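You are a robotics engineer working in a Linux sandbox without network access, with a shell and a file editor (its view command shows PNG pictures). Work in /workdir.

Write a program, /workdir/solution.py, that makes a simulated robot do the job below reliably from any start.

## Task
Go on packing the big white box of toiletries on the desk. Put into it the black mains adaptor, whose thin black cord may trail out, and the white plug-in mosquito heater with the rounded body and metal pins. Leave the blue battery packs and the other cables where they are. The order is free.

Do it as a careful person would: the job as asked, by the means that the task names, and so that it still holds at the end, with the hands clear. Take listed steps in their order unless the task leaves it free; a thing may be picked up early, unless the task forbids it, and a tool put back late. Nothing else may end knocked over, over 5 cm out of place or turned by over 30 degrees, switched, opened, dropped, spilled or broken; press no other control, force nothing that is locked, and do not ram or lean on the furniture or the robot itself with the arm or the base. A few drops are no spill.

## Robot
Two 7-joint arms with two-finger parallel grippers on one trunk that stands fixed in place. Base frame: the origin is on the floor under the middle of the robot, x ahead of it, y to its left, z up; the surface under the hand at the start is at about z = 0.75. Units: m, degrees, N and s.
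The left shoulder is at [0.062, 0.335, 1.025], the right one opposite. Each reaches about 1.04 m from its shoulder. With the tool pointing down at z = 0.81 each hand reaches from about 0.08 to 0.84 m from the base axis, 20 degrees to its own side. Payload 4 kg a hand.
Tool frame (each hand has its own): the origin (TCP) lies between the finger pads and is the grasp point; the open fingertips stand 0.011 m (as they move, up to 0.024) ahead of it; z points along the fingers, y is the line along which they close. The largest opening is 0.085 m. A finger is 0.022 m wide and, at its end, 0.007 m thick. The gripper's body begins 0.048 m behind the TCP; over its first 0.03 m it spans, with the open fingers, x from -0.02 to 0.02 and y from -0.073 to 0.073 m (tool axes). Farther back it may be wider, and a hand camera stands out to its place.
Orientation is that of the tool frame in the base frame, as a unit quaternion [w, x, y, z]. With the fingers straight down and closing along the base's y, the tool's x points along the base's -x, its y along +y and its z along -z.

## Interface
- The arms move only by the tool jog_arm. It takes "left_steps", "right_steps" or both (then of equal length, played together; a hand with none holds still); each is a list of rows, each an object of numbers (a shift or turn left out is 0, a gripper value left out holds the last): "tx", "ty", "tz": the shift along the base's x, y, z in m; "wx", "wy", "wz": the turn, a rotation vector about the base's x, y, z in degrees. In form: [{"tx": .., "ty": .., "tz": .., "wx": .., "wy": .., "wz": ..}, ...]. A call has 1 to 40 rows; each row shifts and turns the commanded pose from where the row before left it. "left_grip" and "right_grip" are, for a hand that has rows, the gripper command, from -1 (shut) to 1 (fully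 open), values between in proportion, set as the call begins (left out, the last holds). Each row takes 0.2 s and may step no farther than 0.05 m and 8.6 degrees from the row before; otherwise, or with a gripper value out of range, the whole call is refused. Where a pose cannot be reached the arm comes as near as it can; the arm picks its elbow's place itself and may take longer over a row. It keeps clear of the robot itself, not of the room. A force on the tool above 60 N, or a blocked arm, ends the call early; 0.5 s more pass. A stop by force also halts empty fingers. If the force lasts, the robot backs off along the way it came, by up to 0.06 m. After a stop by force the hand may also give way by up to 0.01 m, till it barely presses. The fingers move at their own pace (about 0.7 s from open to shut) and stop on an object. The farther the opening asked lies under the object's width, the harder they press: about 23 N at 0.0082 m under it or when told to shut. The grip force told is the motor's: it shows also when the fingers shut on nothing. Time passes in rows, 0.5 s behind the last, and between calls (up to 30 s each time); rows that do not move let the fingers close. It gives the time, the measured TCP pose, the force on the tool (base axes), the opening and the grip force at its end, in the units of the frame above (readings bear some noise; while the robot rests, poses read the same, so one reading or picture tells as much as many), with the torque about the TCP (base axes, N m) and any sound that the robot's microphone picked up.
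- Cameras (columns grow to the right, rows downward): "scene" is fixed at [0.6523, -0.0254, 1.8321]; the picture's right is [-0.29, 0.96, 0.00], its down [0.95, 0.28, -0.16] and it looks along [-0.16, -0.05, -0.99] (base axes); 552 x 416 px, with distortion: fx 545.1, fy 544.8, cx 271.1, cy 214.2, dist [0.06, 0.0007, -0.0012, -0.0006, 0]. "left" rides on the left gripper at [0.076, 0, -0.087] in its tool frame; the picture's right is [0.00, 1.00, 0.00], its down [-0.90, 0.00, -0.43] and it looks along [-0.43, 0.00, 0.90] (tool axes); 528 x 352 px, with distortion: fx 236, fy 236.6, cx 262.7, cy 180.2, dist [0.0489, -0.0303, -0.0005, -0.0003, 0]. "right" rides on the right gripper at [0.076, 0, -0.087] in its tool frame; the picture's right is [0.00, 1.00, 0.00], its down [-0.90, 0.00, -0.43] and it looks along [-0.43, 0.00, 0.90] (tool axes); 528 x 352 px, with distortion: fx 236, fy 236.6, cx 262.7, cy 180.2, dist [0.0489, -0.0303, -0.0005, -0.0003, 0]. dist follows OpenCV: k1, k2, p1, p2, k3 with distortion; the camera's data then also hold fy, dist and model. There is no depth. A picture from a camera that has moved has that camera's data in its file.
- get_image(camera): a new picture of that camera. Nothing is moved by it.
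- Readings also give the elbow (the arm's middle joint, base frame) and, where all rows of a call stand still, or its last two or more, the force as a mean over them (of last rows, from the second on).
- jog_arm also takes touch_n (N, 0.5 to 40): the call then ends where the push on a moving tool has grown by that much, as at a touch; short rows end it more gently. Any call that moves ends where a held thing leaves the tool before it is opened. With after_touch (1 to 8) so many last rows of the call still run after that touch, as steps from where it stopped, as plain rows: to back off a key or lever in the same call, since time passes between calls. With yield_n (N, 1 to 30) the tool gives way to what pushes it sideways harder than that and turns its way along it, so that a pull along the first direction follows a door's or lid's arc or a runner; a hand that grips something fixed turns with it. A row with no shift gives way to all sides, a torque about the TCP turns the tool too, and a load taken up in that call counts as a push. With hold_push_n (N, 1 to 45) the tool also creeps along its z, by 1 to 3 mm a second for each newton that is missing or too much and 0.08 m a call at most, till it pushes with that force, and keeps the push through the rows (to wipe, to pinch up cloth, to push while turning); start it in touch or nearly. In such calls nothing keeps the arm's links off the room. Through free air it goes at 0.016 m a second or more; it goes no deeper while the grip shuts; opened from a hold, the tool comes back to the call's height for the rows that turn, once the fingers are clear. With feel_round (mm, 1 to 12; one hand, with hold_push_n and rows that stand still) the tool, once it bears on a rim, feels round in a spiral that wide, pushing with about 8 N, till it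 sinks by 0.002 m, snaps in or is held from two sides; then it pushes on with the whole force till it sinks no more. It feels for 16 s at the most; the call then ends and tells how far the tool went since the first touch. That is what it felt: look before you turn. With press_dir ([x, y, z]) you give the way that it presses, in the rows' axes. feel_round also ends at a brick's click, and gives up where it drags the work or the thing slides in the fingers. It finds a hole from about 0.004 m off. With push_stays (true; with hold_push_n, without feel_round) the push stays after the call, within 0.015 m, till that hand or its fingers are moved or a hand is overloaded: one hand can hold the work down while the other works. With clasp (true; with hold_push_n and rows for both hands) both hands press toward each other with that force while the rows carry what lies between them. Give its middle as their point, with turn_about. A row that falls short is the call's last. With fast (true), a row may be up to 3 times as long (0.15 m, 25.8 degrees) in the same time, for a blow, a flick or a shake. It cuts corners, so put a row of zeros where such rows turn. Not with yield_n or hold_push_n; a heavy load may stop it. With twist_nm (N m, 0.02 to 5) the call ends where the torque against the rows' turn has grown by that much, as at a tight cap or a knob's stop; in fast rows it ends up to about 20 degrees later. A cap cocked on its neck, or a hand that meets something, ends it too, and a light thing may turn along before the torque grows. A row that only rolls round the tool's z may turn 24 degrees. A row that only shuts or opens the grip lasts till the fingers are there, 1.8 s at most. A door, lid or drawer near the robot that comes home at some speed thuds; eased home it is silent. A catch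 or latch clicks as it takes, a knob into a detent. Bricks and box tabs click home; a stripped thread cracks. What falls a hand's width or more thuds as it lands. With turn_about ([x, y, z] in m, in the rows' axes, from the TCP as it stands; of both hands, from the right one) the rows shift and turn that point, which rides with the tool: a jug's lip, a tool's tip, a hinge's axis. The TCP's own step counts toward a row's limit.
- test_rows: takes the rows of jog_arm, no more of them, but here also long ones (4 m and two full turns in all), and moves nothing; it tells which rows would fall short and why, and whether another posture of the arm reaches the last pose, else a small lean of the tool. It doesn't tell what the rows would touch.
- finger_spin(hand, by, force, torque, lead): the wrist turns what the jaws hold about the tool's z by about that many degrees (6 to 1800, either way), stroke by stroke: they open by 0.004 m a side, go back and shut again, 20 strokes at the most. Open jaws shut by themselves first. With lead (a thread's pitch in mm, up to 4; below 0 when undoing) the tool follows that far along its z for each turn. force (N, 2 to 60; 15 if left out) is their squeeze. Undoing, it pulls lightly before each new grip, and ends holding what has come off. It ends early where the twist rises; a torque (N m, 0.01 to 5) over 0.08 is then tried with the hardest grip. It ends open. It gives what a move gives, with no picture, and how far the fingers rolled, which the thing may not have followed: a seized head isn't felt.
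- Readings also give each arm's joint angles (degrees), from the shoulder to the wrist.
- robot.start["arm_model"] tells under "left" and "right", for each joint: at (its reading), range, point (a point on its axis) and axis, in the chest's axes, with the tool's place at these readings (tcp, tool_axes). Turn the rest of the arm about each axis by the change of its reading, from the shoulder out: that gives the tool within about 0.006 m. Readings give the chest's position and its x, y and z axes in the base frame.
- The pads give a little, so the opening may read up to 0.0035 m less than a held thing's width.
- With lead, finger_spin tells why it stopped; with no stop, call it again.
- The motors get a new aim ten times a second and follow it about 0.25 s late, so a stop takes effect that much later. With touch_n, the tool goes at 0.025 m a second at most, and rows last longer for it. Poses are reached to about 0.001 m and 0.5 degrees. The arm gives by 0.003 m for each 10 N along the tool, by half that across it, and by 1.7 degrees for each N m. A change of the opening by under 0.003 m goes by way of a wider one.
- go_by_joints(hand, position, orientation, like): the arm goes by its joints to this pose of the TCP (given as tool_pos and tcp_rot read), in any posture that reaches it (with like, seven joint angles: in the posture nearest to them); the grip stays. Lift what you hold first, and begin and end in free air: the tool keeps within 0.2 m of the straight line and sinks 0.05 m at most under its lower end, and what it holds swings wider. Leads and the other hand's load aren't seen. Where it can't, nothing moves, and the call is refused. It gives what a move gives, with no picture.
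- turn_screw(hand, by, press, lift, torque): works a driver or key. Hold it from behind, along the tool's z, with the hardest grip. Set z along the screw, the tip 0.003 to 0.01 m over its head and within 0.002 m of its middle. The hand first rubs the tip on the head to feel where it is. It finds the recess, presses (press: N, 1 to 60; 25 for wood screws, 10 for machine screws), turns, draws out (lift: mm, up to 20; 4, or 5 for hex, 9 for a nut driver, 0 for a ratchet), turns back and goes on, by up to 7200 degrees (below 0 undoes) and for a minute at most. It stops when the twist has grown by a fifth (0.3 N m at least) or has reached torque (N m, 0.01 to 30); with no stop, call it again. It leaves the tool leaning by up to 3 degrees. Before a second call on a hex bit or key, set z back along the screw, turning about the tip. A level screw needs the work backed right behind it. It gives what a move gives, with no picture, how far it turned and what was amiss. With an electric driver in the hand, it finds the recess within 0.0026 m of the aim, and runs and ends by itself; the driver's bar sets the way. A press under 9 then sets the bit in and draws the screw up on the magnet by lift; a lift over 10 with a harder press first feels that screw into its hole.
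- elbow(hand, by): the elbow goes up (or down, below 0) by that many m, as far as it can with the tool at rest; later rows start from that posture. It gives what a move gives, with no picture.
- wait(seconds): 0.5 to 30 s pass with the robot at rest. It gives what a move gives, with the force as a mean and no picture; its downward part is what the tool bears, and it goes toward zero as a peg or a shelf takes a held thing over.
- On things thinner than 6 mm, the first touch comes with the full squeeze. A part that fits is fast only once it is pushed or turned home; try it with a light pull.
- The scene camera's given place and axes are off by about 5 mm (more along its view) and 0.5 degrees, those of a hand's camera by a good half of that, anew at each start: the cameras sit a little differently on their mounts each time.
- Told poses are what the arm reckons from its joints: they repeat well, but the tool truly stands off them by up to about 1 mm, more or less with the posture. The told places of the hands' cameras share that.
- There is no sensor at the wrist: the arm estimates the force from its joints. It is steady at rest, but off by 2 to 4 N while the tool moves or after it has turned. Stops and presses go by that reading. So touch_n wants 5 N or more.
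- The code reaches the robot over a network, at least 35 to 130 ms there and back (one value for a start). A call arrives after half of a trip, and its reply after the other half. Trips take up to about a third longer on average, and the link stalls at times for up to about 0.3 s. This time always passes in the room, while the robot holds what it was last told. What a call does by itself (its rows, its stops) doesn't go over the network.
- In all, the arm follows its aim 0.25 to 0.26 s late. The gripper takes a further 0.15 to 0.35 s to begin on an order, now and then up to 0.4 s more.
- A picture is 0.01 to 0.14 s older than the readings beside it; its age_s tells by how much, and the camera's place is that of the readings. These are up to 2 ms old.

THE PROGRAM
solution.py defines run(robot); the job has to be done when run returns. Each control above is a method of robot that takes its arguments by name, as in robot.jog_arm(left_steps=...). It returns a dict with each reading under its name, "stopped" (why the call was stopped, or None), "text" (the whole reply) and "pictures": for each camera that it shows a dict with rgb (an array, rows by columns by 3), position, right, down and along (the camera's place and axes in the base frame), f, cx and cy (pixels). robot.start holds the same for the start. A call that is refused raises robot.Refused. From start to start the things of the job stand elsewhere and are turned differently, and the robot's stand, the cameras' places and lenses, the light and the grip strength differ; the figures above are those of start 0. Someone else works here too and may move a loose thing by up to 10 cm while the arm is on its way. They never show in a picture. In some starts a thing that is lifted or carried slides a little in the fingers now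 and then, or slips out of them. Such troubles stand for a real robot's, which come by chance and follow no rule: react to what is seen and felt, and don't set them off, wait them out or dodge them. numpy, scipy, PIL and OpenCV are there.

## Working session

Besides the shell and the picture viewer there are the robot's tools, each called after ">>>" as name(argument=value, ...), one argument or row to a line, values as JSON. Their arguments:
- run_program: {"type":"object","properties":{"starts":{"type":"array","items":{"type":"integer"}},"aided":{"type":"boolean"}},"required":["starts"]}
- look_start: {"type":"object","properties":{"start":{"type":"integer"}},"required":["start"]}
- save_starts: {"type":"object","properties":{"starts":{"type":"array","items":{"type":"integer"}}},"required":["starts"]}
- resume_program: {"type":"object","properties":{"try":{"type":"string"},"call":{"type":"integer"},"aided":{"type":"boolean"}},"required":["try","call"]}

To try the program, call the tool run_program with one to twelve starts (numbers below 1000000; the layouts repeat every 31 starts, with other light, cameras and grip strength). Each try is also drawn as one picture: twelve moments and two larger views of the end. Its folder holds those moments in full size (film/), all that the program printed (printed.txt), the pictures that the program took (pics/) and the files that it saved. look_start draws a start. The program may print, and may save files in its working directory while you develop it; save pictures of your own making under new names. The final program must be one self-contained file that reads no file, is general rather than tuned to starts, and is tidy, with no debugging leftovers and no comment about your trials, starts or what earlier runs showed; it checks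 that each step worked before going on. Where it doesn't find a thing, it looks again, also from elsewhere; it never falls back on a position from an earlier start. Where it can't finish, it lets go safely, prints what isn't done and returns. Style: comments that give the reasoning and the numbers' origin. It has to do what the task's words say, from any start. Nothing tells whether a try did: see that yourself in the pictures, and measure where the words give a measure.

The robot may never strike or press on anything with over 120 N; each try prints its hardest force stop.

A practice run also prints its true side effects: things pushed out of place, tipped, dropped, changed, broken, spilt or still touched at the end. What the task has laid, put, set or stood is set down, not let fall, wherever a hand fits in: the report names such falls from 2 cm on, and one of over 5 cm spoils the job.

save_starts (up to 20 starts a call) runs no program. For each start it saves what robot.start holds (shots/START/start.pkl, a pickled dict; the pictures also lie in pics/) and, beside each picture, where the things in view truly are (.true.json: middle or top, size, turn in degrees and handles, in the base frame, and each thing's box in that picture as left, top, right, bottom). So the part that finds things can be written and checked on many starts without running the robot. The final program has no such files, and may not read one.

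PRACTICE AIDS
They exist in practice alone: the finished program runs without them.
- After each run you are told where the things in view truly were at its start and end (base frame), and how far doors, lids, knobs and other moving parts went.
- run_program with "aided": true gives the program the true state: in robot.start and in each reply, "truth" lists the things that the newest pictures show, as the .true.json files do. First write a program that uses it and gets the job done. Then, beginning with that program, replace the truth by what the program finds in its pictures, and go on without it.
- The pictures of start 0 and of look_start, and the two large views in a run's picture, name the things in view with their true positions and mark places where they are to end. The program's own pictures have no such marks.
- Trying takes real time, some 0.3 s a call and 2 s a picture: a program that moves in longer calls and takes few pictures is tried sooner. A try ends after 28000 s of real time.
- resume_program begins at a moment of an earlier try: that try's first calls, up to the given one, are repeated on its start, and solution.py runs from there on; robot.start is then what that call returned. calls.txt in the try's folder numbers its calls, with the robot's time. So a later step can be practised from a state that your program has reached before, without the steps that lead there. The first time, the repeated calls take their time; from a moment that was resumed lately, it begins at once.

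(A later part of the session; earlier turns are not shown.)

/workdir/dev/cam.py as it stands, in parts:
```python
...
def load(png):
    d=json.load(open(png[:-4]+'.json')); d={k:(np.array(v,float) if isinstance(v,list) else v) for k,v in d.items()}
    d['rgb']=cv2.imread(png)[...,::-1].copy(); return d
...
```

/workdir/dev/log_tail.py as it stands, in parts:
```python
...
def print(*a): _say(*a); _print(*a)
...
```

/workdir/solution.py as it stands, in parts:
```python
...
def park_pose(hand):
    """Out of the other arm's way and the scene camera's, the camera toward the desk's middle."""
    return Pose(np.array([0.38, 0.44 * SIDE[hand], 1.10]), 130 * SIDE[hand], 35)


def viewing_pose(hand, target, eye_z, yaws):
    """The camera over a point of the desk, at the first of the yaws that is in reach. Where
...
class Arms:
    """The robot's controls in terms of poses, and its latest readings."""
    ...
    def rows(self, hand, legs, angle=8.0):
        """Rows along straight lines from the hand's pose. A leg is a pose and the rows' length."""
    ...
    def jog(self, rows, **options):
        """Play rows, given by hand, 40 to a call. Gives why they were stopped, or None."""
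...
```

View /workdir/runs/023_start428/film.png

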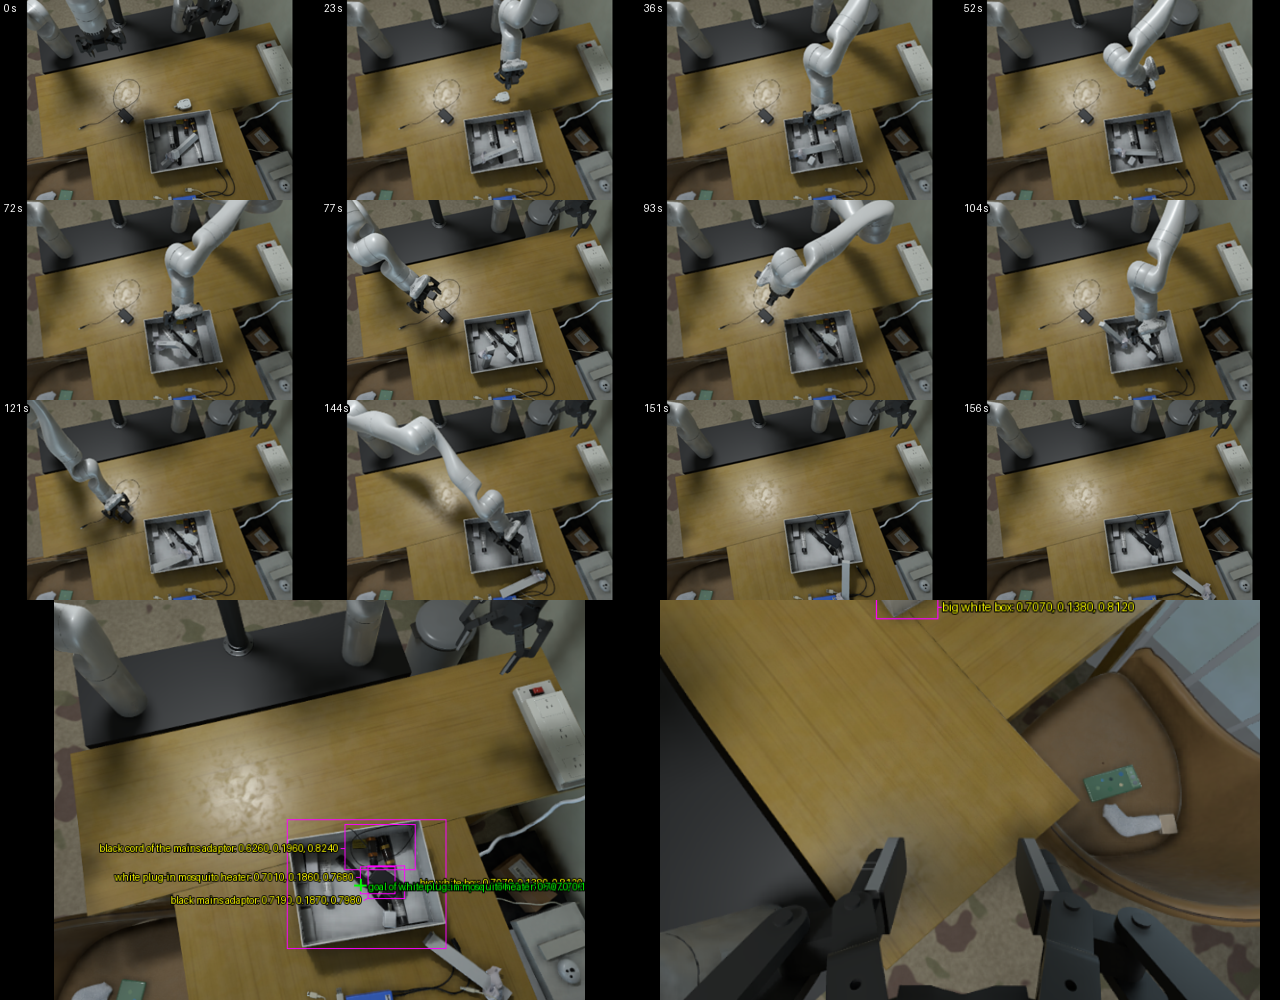

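```bash
cd /workdir && grep -v "pic \|\* box\|ranked\|stirred" runs/023_start428/log.txt | cut -c1-175 ; echo; grep -v "pic \|\* box\|ranked\|stirred" runs/023_start1013/log.txt | cut -c1-175 | sed -n '/INJECT/,$p' | head -50
```

```text
cwd /workdir/runs/023_start428 
 * guess_thing Thing(mosquito heater L0 [0.528 0.22 ] 270 s=0.67)
      5.7 l+19 travel<look_from_above<find_on_desk    [0.5057 0.2425 0.9599] y135 p25 w0.0852 g0 F[-3.5, -1.8, -3.2] 
 * find_thing Thing(mosquito heater L0 [0.53  0.219] -90 s=0.86)
 * choose None
      8.6 l  6 travel<slide_clear<pick_up             [0.5301 0.2193 0.9389] y174 p25 w0.0852 g0 F[-3.5, -1.0, -3.6] 
 * see_again Thing(mosquito heater L0 [0.532 0.22 ] -90 s=0.86)
     10.5 l  1 set_opening<slide_clear<pick_up        [0.5299 0.2194 0.9394] y174 p25 w0.0000 g26 F[-3.4, -1.3, -4.1] 
     16.3 l 26 sink<land<slide_clear                  [0.5293 0.2187 0.8165] y174 p25 w0.0000 g26 F[-0.5, -0.7, 1.0] 
     18.9 l 14 sink<land<slide_clear                  [0.53   0.2191 0.8044] y174 p25 w0.0000 g26 F[0.1, 0.7, 0.2] stopped in row 10 (left hand): the force on the tool changed
     21.1 l  8 slide_clear<pick_up<_pu                [0.4919 0.2224 0.8045] y174 p25 w0.0000 g23 F[3.4, 0.4, 4.8] 
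     23.0 l  7 rise<slide_clear<pick_up               [0.4903 0.2237 0.9374] y174 p25 w0.0000 g26 F[0.0, 0.4, -1.4] 
     24.8 l  1 set_opening<slide_clear<pick_up        [0.4903 0.2229 0.9373] y174 p25 w0.0852 g0 F[0.1, 0.4, -0.3] 
 * find_thing Thing(mosquito heater L0 [0.494 0.223] -90 s=0.88)
     26.9 l  5 travel<look_from_above<inspect_box     [0.6504 0.1922 0.9687] y180 p25 w0.0852 g0 F[0.6, -0.1, -1.0] 
     28.4 l  3 travel<look_from_above<inspect_box     [0.7025 0.1436 0.9683] y180 p25 w0.0852 g0 F[-0.4, 0.4, -1.4] 
     29.6 l  3 travel<look_from_above<inspect_box     [0.6523 0.0849 0.9693] y180 p25 w0.0852 g0 F[1.5, 0.2, -0.3] 
     30.8 l  3 travel<look_from_above<inspect_box     [0.6523 0.1436 0.9696] y180 p25 w0.0852 g0 F[-0.3, -0.5, -0.9] 
 * measure_box Box([0.7075 0.138 ] 83.9 s=0.86)
 * map_contents Contents
 * guess_thing Thing(mains adaptor L0 [ 0.512 -0.084] 30 s=0.67)
 * can_follow True
 * choose Plan(0.50 Grip(left t0 p25 aside 0.000 open 0.074 c=0.00) Place([ 0.048 -0.003] 135 h=0.000 c=0.50))
     38.7 l 13 travel<go_down_to<pick_up              [0.4942 0.2192 0.9399] y270 p25 w0.0744 g0 F[2.4, -0.3, -0.1] 
 * see_again Thing(mosquito heater L0 [0.491 0.227] -90 s=0.86)
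     44.8 l 25 sink<go_down_to<pick_up                [0.4904 0.2231 0.8223] y270 p25 w0.0744 g0 F[-0.2, 0.6, 1.1] 
 * see_again Thing(mosquito heater L0 [0.49  0.226] -90 s=0.67)
     47.5 l 10 sink<go_down_to<pick_up                [0.4902 0.222  0.7779] y270 p25 w0.0744 g0 F[-0.6, 1.2, 1.1] 
     49.4 l  1 set_opening<pick_up<_pu                [0.49  0.222 0.778] y270 p25 w0.0508 g32 F[-0.8, 1.4, 0.9] 
     51.6 l  8 rise<pick_up<_pu                       [0.4899 0.2219 0.9404] y270 p25 w0.0508 g33 F[-0.7, 0.6, -1.8] 
 * pick_up [Thing(mosquito heater L0 [0.49  0.226] -90 s=0.67), Plan(0.50 Grip(left t0 p25 aside 0.000 open 0.074 c=0.00) Place([ 0.048 -0.003] 135 h=0.000 c=0.50))]
 * can_follow True
     53.9 l  8 travel<put_in<_p                       [0.7131 0.1835 0.94  ] y219 p25 w0.0508 g33 F[-3.1, 0.2, -2.6] 
     60.8 l 31 sink<land<put_in                       [0.7101 0.1818 0.7922] y219 p25 w0.0508 g33 F[1.5, 0.5, 0.8] 
     62.8 l  8 sink<land<put_in                       [0.7106 0.1831 0.7855] y219 p25 w0.0508 g32 F[-0.9, -1.4, 0.3] stopped in row 7 (left hand): the force on the tool change
     63.9 l  1 set_opening<let_go<put_in              [0.7106 0.1831 0.7855] y219 p25 w0.0632 g0 F[-0.1, -0.8, -0.4] 
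     66.1 l  8 rise<let_go<put_in                     [0.711  0.1836 0.9402] y219 p25 w0.0632 g0 F[-0.6, -0.5, -1.3] 
 * put_in Place([ 0.048 -0.003] 135 h=0.000 c=0.50)
     67.8 l  6 travel<look_from_above<inspect_box     [0.653  0.1978 0.9692] y180 p25 w0.0852 g0 F[0.0, -0.4, -1.6] 
     69.1 l  3 travel<look_from_above<inspect_box     [0.7021 0.1449 0.9691] y180 p25 w0.0852 g0 F[-0.6, -0.5, -1.5] 
     70.3 l  3 travel<look_from_above<inspect_box     [0.6525 0.085  0.9685] y180 p25 w0.0852 g0 F[-1.1, -0.9, -1.1] 
     71.7 l  3 travel<look_from_above<inspect_box     [0.6523 0.1457 0.9695] y180 p25 w0.0852 g0 F[-0.9, -1.3, -1.4] 
 * measure_box Box([0.7072 0.1383] 84.0 s=0.84)
 * map_contents Contents
 * heap_grew True
The mosquito heater lies in the box.
 * guess_thing Thing(mains adaptor L0 [ 0.512 -0.084] 30 s=0.67)
     77.1 r+10 travel<look_from_above<find_on_desk    [ 0.4896 -0.1063  0.9594] y-135 p25 w0.0852 g0 F[3.1, -1.5, 1.9] 
 * find_thing Thing(mains adaptor L0 [ 0.515 -0.087] -150 s=0.89)
     82.1 l+14 travel<choose<pick_up                  [ 0.4786 -0.0026  0.9684] y47 p14 w0.0664 g0 F[-0.2, -1.0, 1.3] 
     82.9 l  4 travel<choose<pick_up                  [ 0.4786 -0.0034  0.9676] y47 p15 w0.0664 g0 F[0.1, -0.1, 1.6] 
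Setback with the mains adaptor: the left arm does not get to its pose.
 * guess_thing Thing(mains adaptor L0 [ 0.512 -0.084] 30 s=0.67)
     86.9 r+11 travel<look_from_above<find_on_desk    [ 0.4894 -0.1073  0.9597] y-135 p25 w0.0852 g0 F[1.5, -0.9, -1.1] 
 * find_thing Thing(mains adaptor L0 [ 0.515 -0.087] -150 s=0.89)
     91.8 l+14 travel<choose<pick_up                  [ 0.4796 -0.0033  0.9681] y48 p14 w0.0664 g0 F[0.9, -1.1, 0.8] 
     93.3 l  4 travel<choose<pick_up                  [ 0.4805 -0.0042  0.9676] y48 p14 w0.0664 g0 F[0.4, -0.3, 1.0] 
Setback with the mains adaptor: the left arm does not get to its pose.
 * guess_thing Thing(mains adaptor L0 [ 0.512 -0.084] 30 s=0.67)
     98.1 r+11 travel<look_from_above<find_on_desk    [ 0.49   -0.1066  0.9587] y-135 p25 w0.0852 g0 F[1.3, 0.1, 1.8] 
 * find_thing Thing(mains adaptor L0 [ 0.515 -0.087] -150 s=0.89)
    102.3 l+10 travel<look_from_above<inspect_box     [0.6549 0.1992 0.9699] y180 p25 w0.0852 g0 F[-0.5, -1.5, -1.4] 
    103.6 l  3 travel<look_from_above<inspect_box     [0.7028 0.1426 0.9678] y180 p25 w0.0852 g0 F[-1.1, -0.9, -1.2] 
    105.6 l  3 travel<look_from_above<inspect_box     [0.6534 0.0832 0.9695] y180 p25 w0.0852 g0 F[-0.3, -0.2, -0.8] 
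    106.8 l  3 travel<look_from_above<inspect_box     [0.6526 0.1431 0.969 ] y180 p25 w0.0852 g0 F[0.0, -0.9, -1.1] 
 * measure_box Box([0.7072 0.138 ] 84.0 s=0.85)
 * map_contents Contents
 * can_follow False
 * can_follow False
 * can_follow False
 * can_follow False
    111.6 r+10 travel<choose<pick_up                  [ 0.4932 -0.0998  0.9396] y-150 p25 w0.0664 g0 F[2.3, 0.3, -0.3] 
 * can_follow True
 * choose Plan(12.80 Grip(right t0 p25 aside 0.000 open 0.066 c=0.00) Place([ 0.06  -0.003] 135 h=0.032 c=12.80))
 * see_again Thing(mains adaptor L0 [ 0.514 -0.087] -150 s=0.89)
    117.7 r 25 sink<go_down_to<pick_up                [ 0.4914 -0.1001  0.8249] y-150 p25 w0.0664 g0 F[1.0, -1.2, 1.4] 
 * see_again Thing(mains adaptor L0 [ 0.514 -0.087] -150 s=0.76)
    120.7 r 11 sink<go_down_to<pick_up                [ 0.4917 -0.0994  0.7786] y-150 p25 w0.0664 g0 F[0.1, -0.5, -0.9] 
    122.5 r  1 set_opening<pick_up<_pu                [ 0.4918 -0.0994  0.7791] y-150 p25 w0.0424 g30 F[1.0, 0.4, -1.4] stopped in row 1 (right hand): the held thing left the 
    124.7 r  8 rise<pick_up<_pu                       [ 0.4913 -0.1     0.9409] y-150 p25 w0.0424 g30 F[-1.5, 1.0, -1.3] 
 * pick_up [Thing(mains adaptor L0 [ 0.514 -0.087] -150 s=0.76), Plan(12.80 Grip(right t0 p25 aside 0.000 open 0.066 c=0.00) Place([ 0.06  -0.003] 135 h=0.032 c=12.80))]
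 * can_follow True
    127.3 r  9 travel<put_in<_p                       [0.6968 0.1822 0.9386] y-141 p25 w0.0428 g31 F[-0.2, -0.8, -0.5] 
    128.5 r 24 sink<land<put_in                       [0.6962 0.1797 0.9392] y-141 p25 w0.0428 g31 F[-1.1, 0.5, -1.7] stopped in row 3 (right hand): the held thing left the to
    143.3 r 81 sink<land<put_in                       [0.6963 0.1794 0.8113] y-141 p26 w0.0428 g31 F[-1.0, 0.1, 0.4] stopped in row 28 (right hand): the force on the tool chan
    144.4 r  1 set_opening<let_go<put_in              [0.696  0.1791 0.8109] y-141 p25 w0.0548 g0 F[-0.7, 1.4, -0.6] 
    146.4 r  7 rise<let_go<put_in                     [0.696  0.1786 0.9402] y-141 p25 w0.0548 g0 F[0.7, 2.5, -1.4] 
 * put_in Place([ 0.06  -0.003] 135 h=0.032 c=12.80)
    150.5 r 17 travel<park<try_packing                [ 0.3799 -0.44    1.1009] y-130 p35 w0.0548 g0 F[-0.2, -0.8, 1.0] 
 * dark_body_at True
The mains adaptor lies in the box.

INJECT boxH box
     36.6 r  9 travel<_p<try_packing                  [ 0.65   -0.1004  0.9403] y-29 p10 w0.0503 g20 F[1.1, 0.7, 1.5] 
     37.7 r  1 set_opening<_p<try_packing             [ 0.6498 -0.1002  0.9402] y-29 p10 w0.0753 g0 F[0.9, 1.0, 1.7] 
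     39.3 r  1 set_opening<_p<try_packing             [ 0.6499 -0.1002  0.9402] y-29 p10 w0.0000 g17 F[0.9, 1.1, 1.7] 
 * can_follow True
     40.3 r  2 travel<put_in<_p                       [ 0.6494 -0.1003  0.9395] y-29 p10 w0.0000 g17 F[1.0, 0.9, 2.0] 
Setback with the mosquito heater: it slipped out of the fingers.
     43.0 r  1 set_opening<let_go<free_hands          [ 0.6495 -0.1001  0.9398] y-29 p10 w0.0121 g0 F[0.6, 1.8, 2.2] 
 * guess_thing Thing(mosquito heater L0 [0.528 0.172] 270 s=0.73)
     47.7 l+14 travel<look_from_above<find_on_desk    [0.5055 0.1944 0.9585] y135 p25 w0.0850 g0 F[-1.2, -1.5, 1.5] 
 * find_thing Thing(mosquito heater L0 [0.609 0.087] -90 s=0.08)
     50.9 l  8 travel<park<searching_views            [0.3802 0.4413 1.1006] y130 p35 w0.0850 g0 F[-1.5, -5.0, 1.0] 
 * guess_thing Thing(mosquito heater L0 [ 0.676 -0.54 ] 150 s=0.31)
     54.9 r  9 travel<look_from_above<find_on_desk    [ 0.6528 -0.5627  0.9598] y-135 p25 w0.0850 g0 F[1.3, 0.6, 1.9] 
 * find_thing Thing(mosquito heater L0 [ 0.761 -0.567] -22 s=0.24)
 * guess_thing Thing(mosquito heater L0 [ 0.936 -0.316] 120 s=0.10)
 * guess_thing Thing(mosquito heater L0 [ 0.936 -0.316] 120 s=0.10)
     60.8 l+ 9 travel<look_from_above<searching_views [0.5186 0.15   1.0395] y180 p25 w0.0850 g0 F[-2.2, -3.9, -1.2] 
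 * guess_thing Thing(mosquito heater L0 [ 0.472 -0.012] 270 s=0.09)
     64.6 r+ 9 travel<look_from_above<searching_views [ 0.5178 -0.1508  1.0383] y-180 p25 w0.0850 g0 F[1.3, 0.8, 1.0] 
 * guess_thing Thing(mosquito heater L0 [ 0.724 -0.404] 150 s=0.31)
     67.7 r  9 travel<look_from_above<find_on_desk    [ 0.701  -0.4272  0.9587] y-135 p25 w0.0850 g0 F[1.6, 0.5, 0.8] 
 * find_thing Thing(mosquito heater L0 [ 0.784 -0.506] -4 s=0.46)
     71.2 l+10 travel<look_from_above<searching_views [0.7481 0.3295 1.0387] y180 p25 w0.0850 g0 F[-3.4, -3.0, 1.0] 
 * guess_thing Thing(mosquito heater L0 [0.68  0.428] 180 s=0.20)
     74.5 r+10 travel<look_from_above<searching_views [ 0.7479 -0.3293  1.0394] y-180 p25 w0.0850 g0 F[1.8, 0.5, 0.6] 
 * guess_thing Thing(mosquito heater L1 [ 0.824 -0.48 ] 150 s=0.41)
     77.3 r  7 travel<look_from_above<find_on_desk    [ 0.777  -0.4505  0.9844] y-150 p32 w0.0850 g0 F[0.0, 1.3, 0.5] 
     78.1 r  3 travel<look_from_above<find_on_desk    [ 0.7769 -0.4502  0.9844] y-150 p32 w0.0850 g0 F[0.1, 1.2, 0.2] 
Setback with the mosquito heater: the right arm does not get to its pose.
 * guess_thing Thing(mosquito heater L0 [ 0.676 -0.54 ] 150 s=0.31)
     79.8 r  5 travel<look_from_above<find_on_desk    [ 0.7747 -0.4519  0.9836] y-150 p32 w0.0850 g0 F[-0.3, 1.6, 0.4] 
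     80.7 r  5 travel<look_from_above<find_on_desk    [ 0.7662 -0.4562  0.9826] y-149 p31 w0.0850 g0 F[-0.4, -0.5, 0.4] 
Setback with the mosquito heater: the right arm does not get to its pose.
 * guess_thing Thing(mosquito heater L0 [ 0.676 -0.54 ] 150 s=0.31)
     82.4 r  5 travel<look_from_above<find_on_desk    [ 0.7645 -0.4578  0.9821] y-149 p31 w0.0850 g0 F[0.3, 0.8, 1.0] 
     83.2 r  5 travel<look_from_above<find_on_desk    [ 0.7619 -0.4581  0.9819] y-149 p31 w0.0850 g0 F[-0.3, 0.6, 1.0] 
Setback with the mosquito heater: the right arm does not get to its pose.
 * guess_thing Thing(mosquito heater L0 [ 0.676 -0.54 ] 150 s=0.31)
     84.9 r  5 travel<look_from_above<find_on_desk    [ 0.7597 -0.4588  0.9807] y-148 p31 w0.0850 g0 F[-0.2, 0.0, 1.3] 
     85.7 r  5 travel<look_from_above<find_on_desk    [ 0.7577 -0.4588  0.9809] y-148 p31 w0.0850 g0 F[0.4, -0.4, 1.1] 
Setback with the mosquito heater: the right arm does not get to its pose.
 * guess_thing Thing(mosquito heater L0 [ 0.676 -0.54 ] 150 s=0.31)
     87.4 r  5 travel<look_from_above<find_on_desk    [ 0.7571 -0.4601  0.9809] y-148 p31 w0.0850 g0 F[0.7, -0.1, 1.2] 
     88.1 r  5 travel<look_from_above<find_on_desk    [ 0.7561 -0.4602  0.98  ] y-148 p31 w0.0850 g0 F[0.5, -0.4, 1.1] 
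Setback with the mosquito heater: the right arm does not get to its pose.
 * guess_thing Thing(mains adaptor L0 [ 0.512 -0.132] 210 s=0.77)
     92.3 r 11 travel<look_from_above<find_on_desk    [ 0.4883 -0.1556  0.9592] y-135 p25 w0.0850 g0 F[0.8, -0.1, 0.9] 
 * find_thing Thing(mains adaptor L0 [ 0.516 -0.131] -148 s=0.89)
     95.2 r  7 travel<look_from_above<inspect_box     [ 0.653  -0.101   0.9689] y-180 p25 w0.0850 g0 F[2.3, -0.4, 0.4] 
```

```bash
cd /workdir && grep -n "7[4-9]\.[0-9] s\|8[0-1]\.[0-9] s" runs/023_start1013/calls.txt; grep -n "8[1-3]\.[0-9] s" runs/023_start428/calls.txt; python3 - <<'E'
import pickle,cv2,numpy as np
L=pickle.load(open('/workdir/runs/023_start428/log.pkl','rb'))
for i,e in enumerate(L): print(i,e['cam'],e['tag'],e['state']['time_s'])
E
```

```text
47:47 74.5 s jog_arm
48:48 74.5 s get_image
49:49 77.3 s jog_arm
50:50 78.1 s jog_arm
51:51 79.8 s jog_arm
52:52 80.7 s jog_arm
47:47 82.1 s jog_arm
48:48 82.9 s jog_arm
0 left look_from_above<find_on_desk<try_packing 5.7
1 left slide_clear<pick_up<_pu 8.6
2 left slide_clear<pick_up<_pu 24.8
3 left look_from_above<inspect_box<choose 26.9
4 left look_from_above<inspect_box<choose 28.4
5 left look_from_above<inspect_box<choose 29.6
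6 left look_from_above<inspect_box<choose 30.8
7 left go_down_to<pick_up<_pu 38.7
8 scene check_box<go_down_to<pick_up 38.7
9 left go_down_to<pick_up<_pu 44.8
10 left put_in<_p<try_packing 53.9
11 left look_from_above<inspect_box<has_arrived 67.8
12 left look_from_above<inspect_box<has_arrived 69.1
13 left look_from_above<inspect_box<has_arrived 70.3
14 left look_from_above<inspect_box<has_arrived 71.7
15 right look_from_above<find_on_desk<try_packing 77.1
16 scene check_box<find_on_desk<try_packing 77.1
17 right look_from_above<find_on_desk<try_packing 86.9
18 scene check_box<find_on_desk<try_packing 86.9
19 right look_from_above<find_on_desk<try_packing 98.1
20 scene check_box<find_on_desk<try_packing 98.1
21 left look_from_above<inspect_box<choose 102.3
22 left look_from_above<inspect_box<choose 103.6
23 left look_from_above<inspect_box<choose 105.6
24 left look_from_above<inspect_box<choose 106.8
25 right go_down_to<pick_up<_pu 111.6
26 scene check_box<go_down_to<pick_up 111.6
27 right go_down_to<pick_up<_pu 117.7
28 right put_in<_p<try_packing 127.3
29 scene try_packing<run<run 150.5
30 scene comes_to_rest<_r<leave_in_order 150.5
31 scene comes_to_rest<_r<leave_in_order 153.3
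32 scene comes_to_rest<_r<leave_in_order 156.0
```

```bash
cd /workdir && cat > dev/probe.py <<'E'

def run(robot):
    a = Arms(robot); hand='right'
    show=lambda r: print({k:v for k,v in r.items() if k.startswith(('right hand','right_joint','right_tool','right_elbow','stopped','time','right joints'))})
    show(robot.start)
    print([(j['range']) for j in robot.start['arm_model']['right']['joints']] if 'arm_model' in robot.start and 'joints' in robot.start['arm_model']['right'] else robot.start.get('arm_model'))
    for pose in (viewing_pose(hand, np.array([0.676,-0.54]), 1.07, (135,180,90)), park_pose(hand)):
        print(pose, robot.test_rows(right_steps=a.rows(hand,[(pose,0.045)]))['text'])
        a.jog({hand: a.rows(hand,[(pose,0.045)])}); show(a.readings)
E
cat src/[1-6]_*.py dev/probe.py > solution.py; python3 - <<'E'
import pickle
d=pickle.load(open('/workdir/shots/0/start.pkl','rb')); print(d['arm_model']['right'])
E
```

```text
{'at': [-30.8, 15.42, -66.86, 73.66, 14.45, 99.76, 147.29], 'range': [[-175.0, 175.0], [-126.0, 126.0], [-175.0, 175.0], [2.0, 145.0], [-175.0, 175.0], [-117.0, 117.0], [-175.0, 175.0]], 'point': [[0.06, -0.33, -0.1284], [0.0573, -0.3346, 0.0], [0.102, -0.3687, 0.2028], [0.1465, -0.3923, 0.4072], [0.3156, -0.2761, 0.4444], [0.4033, -0.2194, 0.4625], [0.4035, -0.2194, 0.295]], 'axis': [[0.0, 0.0, 1.0], [0.5121, 0.8589, 0.0], [-0.2284, 0.1362, -0.964], [-0.5602, 0.7915, 0.2445], [-0.8284, -0.5335, -0.1709], [-0.5412, 0.8409, -0.0014], [-0.0019, 0.0004, 1.0]], 'slides': [False, False, False, False, False, False, False], 'tcp': [0.4038, -0.2194, 0.153], 'tool_axes': [[-1.0, -0.001, -0.0019], [-0.001, 1.0, -0.0004], [0.0019, -0.0004, -1.0]]}
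```

>>> resume_program(
  try="023_start1013",
  call=50,
)

```text
start 1013: the program ran to its end; ended at 82 s after 4 calls; force stops 0; side effects: heater was dropped, not set down; white plug-in mosquito heater was let fall 13 cm into its place; picture: runs/024_start1013/film.png
truly, at the start (base frame, m): black mains adaptor middle [0.514, -0.144, 0.765], turned -92.0 degrees; big white box middle [0.706, -0.042, 0.812], turned 91.0 degrees; white plug-in mosquito heater middle [0.53, 0.158, 0.764], turned -90.0 degrees; black cord of the mains adaptor middle [0.424, -0.147, 0.756]; white carton of cotton buds middle [0.633, -0.143, 0.765], turned 91.0 degrees; barrel plug of the mains adaptor middle [0.512, -0.353, 0.754], turned -169.0 degrees; white carton of thread middle [0.641, -0.177, 0.762], turned 91.0 degrees; small yellow pack of plasters middle [0.608, -0.041, 0.759], turned 89.0 degrees
truly, at the end (base frame, m): black mains adaptor middle [0.514, -0.144, 0.765], turned -92.0 degrees; big white box middle [0.706, -0.042, 0.812], turned 91.0 degrees; white plug-in mosquito heater middle [0.64, -0.088, 0.782], turned 91.0 degrees; barrel plug of the mains adaptor middle [0.512, -0.353, 0.754], turned -169.0 degrees; red switch of the socket block middle [0.33, 0.705, 0.778], turned to -12.0 degrees (shut -12.0, open 12.0)
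truly, parts that move: red switch of the socket block turns from -12 (shut) to 12 (open) degrees: -12 at the start, -12 to -12 on the way, -12 at the end
t': [25.46, 4.6, -7.96, 75.38, 0.65, 100.06, 146.71], 'range': [[-175.0, 175.0], [-126.0, 126.0], [-175.0, 175.0], [2.0, 145.0], [-175.0, 175.0], [-117.0, 117.0], [-175.0, 175.0]], 'point': [[0.06, 0.33, -0.1284], [0.0623, 0.3349, 0.0], [0.0803, 0.3334, 0.2097], [0.092, 0.3208, 0.4195], [0.2601, 0.2028, 0.456], [0.3471, 0.1455, 0.4745], [0.3471, 0.1453, 0.3071]], 'axis': [[0.0, 0.0, -1.0], [0.4299, 0.9029, 0.0], [0.0724, -0.0345, 0.9968], [0.5504, 0.8348, -0.0111], [0.8231, -0.5403, 0.1748], [0.5488, 0.836, 0.0], [0.0001, 0.0, -1.0]], 'slides': [False, False, False, False, False, False, False], 'tcp': [0.3471, 0.1453, 0.165], 'tool_axes': [[-1.0, -0.0002, -0.0001], [-0.0002, 1.0, 0.0], [0.0001, 0.0, -1.0]]}, 'right': {'at': [-4.02, 14.38, -36.36, 77.16, 8.47, 91.15, 148.71], 'range': [[-175.0, 175.0], [-126.0, 126.0], [-175.0, 175.0], [2.0, 145.0], [-175.0, 175.0], [-117.0, 117.0], [-175.0, 175.0]], 'point': [[0.06, -0.33, -0.1284], [0.0596, -0.3354, 0.0], [0.1113, -0.3454, 0.2038], [0.1601, -0.3437, 0.4085], [0.3349, -0.23, 0.4137], [0.4253, -0.1749, 0.4158], [0.4252, -0.1747, 0.2484]], 'axis': [[0.0, 0.0, 1.0], [0.0701, 0.9975, 0.0], [-0.2477, 0.0174, -0.9687], [-0.5164, 0.8436, 0.1472], [-0.8543, -0.5194, -0.0202], [-0.5195, 0.8545, -0.0001], [-0.0001, 0.0, 1.0]], 'slides': [False, False, False, False, False, False, False], 'tcp': [0.4252, -0.1747, 0.1063], 'tool_axes': [[-1.0, -0.0001, -0.0001], [-0.0001, 1.0, 0.0], [0.0001, 0.0, -1.0]]}}
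Pose(position=array([ 0.65329367, -0.56270633,  0.95903223]), yaw=np.int64(-135), pitch=25.0) right hand would fall short: row 1, 2, 3, 4 (row 1: joint 1 at its end (1 is at the shoulder); short by 0.04 m and 4.0 degrees; another posture of the arm reaches the last pose)
{'stopped': None, 'time_s': 78.9, 'right_tool_pos': [0.7742, -0.4521, 0.9836], 'right_joint angles': [-175.4, -67.6, -88.5, 55.4, -103.5, 98.0, 76.8], 'right_elbow': [0.4491, -0.2871, 1.1789], 'right hand out of reach, approached as far as the arm can': 'row 1 (row 1: joint 1 at its end (1 is at the shoulder); short by 0.04 m and 4.0 degrees)', "right joints allow a turn about the tool's z of": [250.0, -90.0]}
Pose(position=array([ 0.38, -0.44,  1.1 ]), yaw=-130, pitch=35) every row is in reach
{'stopped': None, 'time_s': 81.5, 'right_tool_pos': [0.3802, -0.4393, 1.0998], 'right_joint angles': [-162.8, -20.4, -87.7, 103.2, -48.1, 101.3, 129.9], 'right_elbow': [0.2021, -0.274, 1.4169], "right joints allow a turn about the tool's z of": [310.0, -50.0]}
```

```bash
cd /workdir && python3 - <<'E'
import pickle,glob,numpy as np
for d in sorted(glob.glob('runs/01[28]_*')+glob.glob('runs/02[23]_*')):
    L=pickle.load(open(d+'/log.pkl','rb')); o=d[5:].ljust(17)
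    for h in('left','right'):
        J=np.array([e['state'][h+'_joint angles'] for e in L])
        o+=f' | {h[0]} j1 {J[:,0].min():5.0f} {J[:,0].max():4.0f} j2 {J[:,1].min():4.0f} {J[:,1].max():3.0f} j3 {np.abs(J[:,2]).max():3.0f} j5 {np.abs(J[:,4]).max():3.0f} j6 {J[:,5].max():3.0f} j7 {J[:,6].min():4.0f} {J[:,6].max():3.0f}'
    print(o)
L=pickle.load(open('runs/023_start428/log.pkl','rb'))
for e in L: print(e['cam'][0],e['tag'][:28].ljust(28),np.round(e['state']['left_tool_pos'],2),np.round(e['state']['left_joint angles']).astype(int),np.round(e['state']['left_elbow'],2))
E
```

```text
012_start1000     | l j1   -32   66 j2  -33  66 j3  76 j5  60 j6  82 j7  -27 131 | r j1   -97   35 j2    2  52 j3  52 j5  35 j6  82 j7  -33 109
012_start100009   | l j1  -137   55 j2  -70  55 j3 109 j5  45 j6  82 j7 -100 109 | r j1   -18   27 j2    2  15 j3  40 j5  36 j6  83 j7   41 110
012_start200010   | l j1   -22   20 j2    2  22 j3  30 j5  35 j6  83 j7   54 109 | r j1    -9   48 j2    2  71 j3  77 j5  69 j6  83 j7  -54 110
012_start2001     | l j1    -4   57 j2    2  55 j3  48 j5  36 j6  83 j7  -32 110 | r j1   -64   40 j2    3  67 j3  32 j5  34 j6  81 j7  -38 108
012_start300011   | l j1   -31   61 j2    2  57 j3  55 j5  36 j6  83 j7  -35 110 | r j1   -17   38 j2    2  64 j3  35 j5  36 j6 104 j7   20 140
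012_start3002     | l j1    18   66 j2    3  67 j3  77 j5  38 j6  85 j7  -87 113 | r j1   -85   24 j2    4  52 j3  40 j5  33 j6  80 j7  -22 106
012_start4003     | l j1   -44   53 j2    2  60 j3  57 j5  36 j6  84 j7  -36 113 | r j1   -50    4 j2    3  17 j3  20 j5  35 j6  82 j7   28 108
012_start50004    | l j1  -141   45 j2  -80  61 j3  99 j5  64 j6  91 j7  -59 108 | r j1   -58   -4 j2    3  21 j3  20 j5  34 j6  82 j7   39 108
012_start60005    | l j1    12   51 j2    3  62 j3  76 j5  40 j6  85 j7  -24 112 | r j1   -58   41 j2    3  68 j3  44 j5  34 j6  82 j7  -32 107
012_start70006    | l j1   -45   65 j2  -26  64 j3  81 j5  52 j6  82 j7  -29 124 | r j1  -100   33 j2    2  49 j3  55 j5  35 j6  82 j7  -35 109
012_start80007    | l j1  -144   46 j2  -71  58 j3 128 j5  43 j6  82 j7  -66 109 | r j1   -18   19 j2    2  13 j3  37 j5  36 j6  83 j7   55 110
012_start900008   | l j1   -54   63 j2    3  73 j3  58 j5  35 j6  93 j7 -114 108 | r j1   -87   27 j2    5  53 j3  42 j5  32 j6  80 j7  -18 105
018_start403      | l j1  -163    4 j2  -96  15 j3  91 j5  84 j6  99 j7  -53 128 | r j1   -92   44 j2    4  56 j3  44 j5  33 j6  81 j7  -40 106
018_start405      | l j1  -170   68 j2  -72  77 j3 122 j5  44 j6  91 j7  -94 120 | r j1   -79  -16 j2    4  18 j3  36 j5  33 j6  81 j7   30 106
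018_start408      | l j1   -11   52 j2    2  61 j3  60 j5  43 j6  84 j7  -23 114 | r j1   -52   28 j2    2  58 j3  14 j5  35 j6  82 j7   -1 109
018_start415      | l j1  -165   38 j2  -80  67 j3 114 j5  70 j6  94 j7  -59 122 | r j1   -37    7 j2    2  19 j3  16 j5  35 j6  82 j7   47 109
018_start416      | l j1  -103   61 j2    2  78 j3 118 j5  58 j6  95 j7 -115 110 | r j1   -46    1 j2    3  20 j3  14 j5  35 j6  82 j7   43 109
018_start417      | l j1  -172   76 j2  -74  56 j3 128 j5  42 j6  90 j7  -89 119 | r j1   -18   14 j2    2  12 j3  36 j5  36 j6  83 j7   66 110
018_start421      | l j1    -4  135 j2  -32  58 j3 128 j5  29 j6  78 j7  -30 102 | r j1   -73   42 j2    3  67 j3  34 j5  34 j6  87 j7  -42 108
018_start425      | l j1  -115   59 j2    3  57 j3  97 j5  37 j6  85 j7 -102 112 | r j1   -41   51 j2    2  66 j3  37 j5  35 j6  82 j7  -29 108
018_start426      | l j1   -34   56 j2    2  55 j3  46 j5  36 j6  83 j7  -35 110 | r j1   -64   20 j2    3  51 j3  24 j5  34 j6  82 j7   13 108
018_start428      | l j1    47  176 j2  -78  60 j3 152 j5  66 j6 108 j7  -83  99 | r j1   -16   27 j2    2  16 j3  40 j5  36 j6  83 j7   43 110
018_start429      | l j1  -168   64 j2  -72  67 j3 136 j5  45 j6  92 j7 -108 121 | r j1   -19   18 j2    2  14 j3  36 j5  36 j6  83 j7   56 110
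018_start432      | l j1   -33   12 j2    2  22 j3  18 j5  35 j6  82 j7   49 108 | r j1   -82   41 j2    4  67 j3  60 j5  48 j6  81 j7  -61 106
022_start1001     | l j1   -32   14 j2    2  42 j3  21 j5  35 j6  82 j7   46 109 | r j1  -115   22 j2    8  68 j3  77 j5  39 j6  78 j7  -47 102
022_start1002     | l j1   -38   58 j2    2  69 j3  78 j5  39 j6  95 j7  -62 125 | r j1   -48   36 j2    2  60 j3  31 j5  36 j6  88 j7  -61 110
022_start1003     | l j1  -165   62 j2  -93  69 j3  96 j5  74 j6  96 j7 -106 124 | r j1   -16   22 j2    2  19 j3  39 j5  36 j6  83 j7   56 110
022_start1004     | l j1  -170   46 j2  -76  60 j3 140 j5  40 j6  90 j7  -78 118 | r j1   -30   59 j2    2  68 j3  57 j5  57 j6  84 j7  -26 110
022_start1005     | l j1    -6   48 j2    2  58 j3  50 j5  40 j6  84 j7  -26 111 | r j1   -36   51 j2    2  64 j3  53 j5  52 j6  83 j7  -28 110
022_start1006     | l j1  -171   70 j2  -74  56 j3 126 j5  40 j6  91 j7  -75 119 | r j1   -13   20 j2    2  13 j3  42 j5  36 j6  84 j7   66 111
022_start1007     | l j1   -29   48 j2    2  58 j3  44 j5  36 j6  83 j7  -30 109 | r j1   -59   18 j2    3  64 j3  18 j5  35 j6  82 j7   23 108
022_start1008     | l j1   -13   49 j2    2  55 j3  39 j5  36 j6  83 j7  -36 110 | r j1   -66   36 j2    3  56 j3  47 j5  34 j6  81 j7  -42 107
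022_start1009     | l j1     6   59 j2    2  57 j3  60 j5  36 j6  84 j7  -28 111 | r j1   -46   49 j2    2  62 j3  47 j5  36 j6  82 j7  -34 110
022_start403      | l j1   -34    4 j2    2  15 j3  17 j5  35 j6  83 j7   55 109 | r j1   -92   38 j2    3  56 j3  44 j5  34 j6  81 j7  -34 107
022_start421      | l j1    -4   58 j2  -16  59 j3  87 j5  30 j6  72 j7  -30  91 | r j1   -60   42 j2    3  66 j3  34 j5  35 j6  86 j7  -42 108
022_start428      | l j1   -28  176 j2  -79  55 j3 152 j5  81 j6  99 j7 -167 109 | r j1   -15   28 j2    2  16 j3  40 j5  36 j6  84 j7   44 110
023_start1001     | l j1   -32   13 j2    2  17 j3  21 j5  36 j6  82 j7   44 110 | r j1  -114   22 j2   14  64 j3 107 j5  55 j6  74 j7  -50  94
023_start1002     | l j1  -171   72 j2  -72  69 j3 113 j5  41 j6  91 j7 -102 119 | r j1   -46   -2 j2    2  15 j3  18 j5  35 j6  82 j7   43 108
023_start1008     | l j1  -108   63 j2    4  75 j3 109 j5  44 j6  93 j7 -112 107 | r j1   -63   26 j2    3  53 j3  29 j5  35 j6  81 j7    2 108
023_start1011     | l j1  -170   70 j2  -69  53 j3 124 j5  75 j6  94 j7  -27 122 | r j1  -175  -12 j2  -70  70 j3 175 j5  90 j6 103 j7  -60 130
023_start1012     | l j1   -55   48 j2  -43  60 j3  54 j5  39 j6  83 j7  -40 109 | r j1  -167   43 j2  -64  66 j3 112 j5  54 j6  93 j7  -31 121
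023_start1013     | l j1    15  157 j2  -43  56 j3 137 j5  34 j6  70 j7  -27  82 | r j1  -175   37 j2  -75  60 j3 119 j5  98 j6 102 j7    4 130
023_start1014     | l j1  -167   51 j2  -95  63 j3 176 j5  71 j6  94 j7  -61 122 | r j1  -169   45 j2  -60  68 j3 105 j5  56 j6  92 j7  -37 120
023_start1015     | l j1  -163   54 j2  -96  57 j3  88 j5  99 j6 101 j7  -62 129 | r j1   -70   47 j2    3  65 j3  33 j5  35 j6  84 j7  -34 108
023_start1016     | l j1     1   58 j2    7  55 j3  88 j5  39 j6  88 j7  -30 116 | r j1   -65   57 j2    2  57 j3  46 j5  35 j6  83 j7  -88 109
023_start1017     | l j1  -169   55 j2  -69  48 j3 128 j5  48 j6  92 j7  -59 122 | r j1   -46    6 j2    2  17 j3  18 j5  35 j6  82 j7   30 108
023_start1018     | l j1  -163   48 j2  -96  69 j3  89 j5  77 j6 115 j7  -59 128 | r j1  -166   21 j2  -63  37 j3 111 j5  54 j6  93 j7  -41 122
023_start428      | l j1    78  176 j2  -75 -17 j3 161 j5  78 j6  96 j7 -162  45 | r j1   -22   42 j2    2  62 j3  40 j5  36 j6  83 j7    5 110
l look_from_above<find_on_desk [0.51 0.24 0.96] [137 -19 130 115  -3  34  45] [0.17 0.41 1.42]
l slide_clear<pick_up<_pu      [0.53 0.22 0.94] [176 -17 161 116  21  25 -25] [0.18 0.32 1.43]
l slide_clear<pick_up<_pu      [0.49 0.22 0.94] [139 -28 105 123  63  40 -67] [0.21 0.45 1.4 ]
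l look_from_above<inspect_box< [0.65 0.19 0.97] [158 -43 114  90  62  58 -59] [0.33 0.42 1.34]
l look_from_above<inspect_box< [0.7  0.14 0.97] [168 -50 118  76  64  64 -56] [0.37 0.38 1.3 ]
l look_from_above<inspect_box< [0.65 0.08 0.97] [174 -46 119  81  64  64 -65] [0.36 0.34 1.32]
l look_from_above<inspect_box< [0.65 0.14 0.97] [165 -44 116  87  63  61 -62] [0.34 0.39 1.33]
l go_down_to<pick_up<_pu       [0.49 0.22 0.94] [ 175  -43  125   90   50   89 -151] [0.34 0.34 1.34]
s check_box<go_down_to<pick_up [0.49 0.22 0.94] [ 175  -43  125   90   50   89 -151] [0.34 0.34 1.34]
l go_down_to<pick_up<_pu       [0.49 0.22 0.82] [ 175  -55  126   98   61   80 -162] [0.4  0.34 1.27]
l put_in<_p<try_packing        [0.71 0.18 0.94] [175 -60 112  65  78  86 -93] [0.42 0.35 1.24]
l look_from_above<inspect_box< [0.65 0.2  0.97] [153 -55  96  90  77  73 -64] [0.37 0.47 1.27]
l look_from_above<inspect_box< [0.7  0.14 0.97] [164 -58 100  76  78  76 -60] [0.41 0.41 1.25]
l look_from_above<inspect_box< [0.65 0.08 0.97] [170 -56 101  81  78  77 -71] [0.4  0.37 1.27]
l look_from_above<inspect_box< [0.65 0.15 0.97] [161 -55  98  87  77  74 -67] [0.39 0.43 1.27]
r look_from_above<find_on_desk [0.38 0.44 1.1 ] [ 94 -75  38 106  48  96   6] [0.09 0.73 1.14]
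s check_box<find_on_desk<try_p [0.38 0.44 1.1 ] [ 94 -75  38 106  48  96   6] [0.09 0.73 1.14]
r look_from_above<find_on_desk [0.38 0.44 1.1 ] [ 78 -60  55 106  33  80  27] [-0.01  0.69  1.24]
s check_box<find_on_desk<try_p [0.38 0.44 1.1 ] [ 78 -60  55 106  33  80  27] [-0.01  0.69  1.24]
r look_from_above<find_on_desk [0.38 0.44 1.1 ] [ 78 -60  55 106  32  79  28] [-0.01  0.68  1.24]
s check_box<find_on_desk<try_p [0.38 0.44 1.1 ] [ 78 -60  55 106  32  79  28] [-0.01  0.68  1.24]
l look_from_above<inspect_box< [0.65 0.2  0.97] [162 -37 128  90  52  51 -51] [0.3  0.39 1.36]
l look_from_above<inspect_box< [0.7  0.14 0.97] [172 -45 130  76  54  58 -51] [0.35 0.35 1.33]
l look_from_above<inspect_box< [0.65 0.08 0.97] [176 -45 122  81  61  62 -63] [0.35 0.34 1.33]
l look_from_above<inspect_box< [0.65 0.14 0.97] [166 -43 120  87  60  58 -60] [0.34 0.38 1.34]
r go_down_to<pick_up<_pu       [0.38 0.44 1.1 ] [ 82 -65  50 106  38  83  20] [0.01 0.71 1.21]
s check_box<go_down_to<pick_up [0.38 0.44 1.1 ] [ 82 -65  50 106  38  83  20] [0.01 0.71 1.21]
r go_down_to<pick_up<_pu       [0.38 0.44 1.1 ] [ 82 -65  50 106  38  83  20] [0.02 0.71 1.21]
r put_in<_p<try_packing        [0.38 0.44 1.1 ] [ 82 -65  50 106  38  83  20] [0.02 0.71 1.21]
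s try_packing<run<run          [0.38 0.44 1.1 ] [ 82 -65  50 106  38  83  20] [0.02 0.71 1.21]
s comes_to_rest<_r<leave_in_or [0.38 0.44 1.1 ] [ 82 -65  50 106  38  83  20] [0.02 0.71 1.21]
s comes_to_rest<_r<leave_in_or [0.38 0.44 1.1 ] [ 82 -65  50 106  38  83  20] [0.02 0.71 1.21]
s comes_to_rest<_r<leave_in_or [0.38 0.44 1.1 ] [ 82 -65  50 106  38  83  20] [0.02 0.71 1.21]
```

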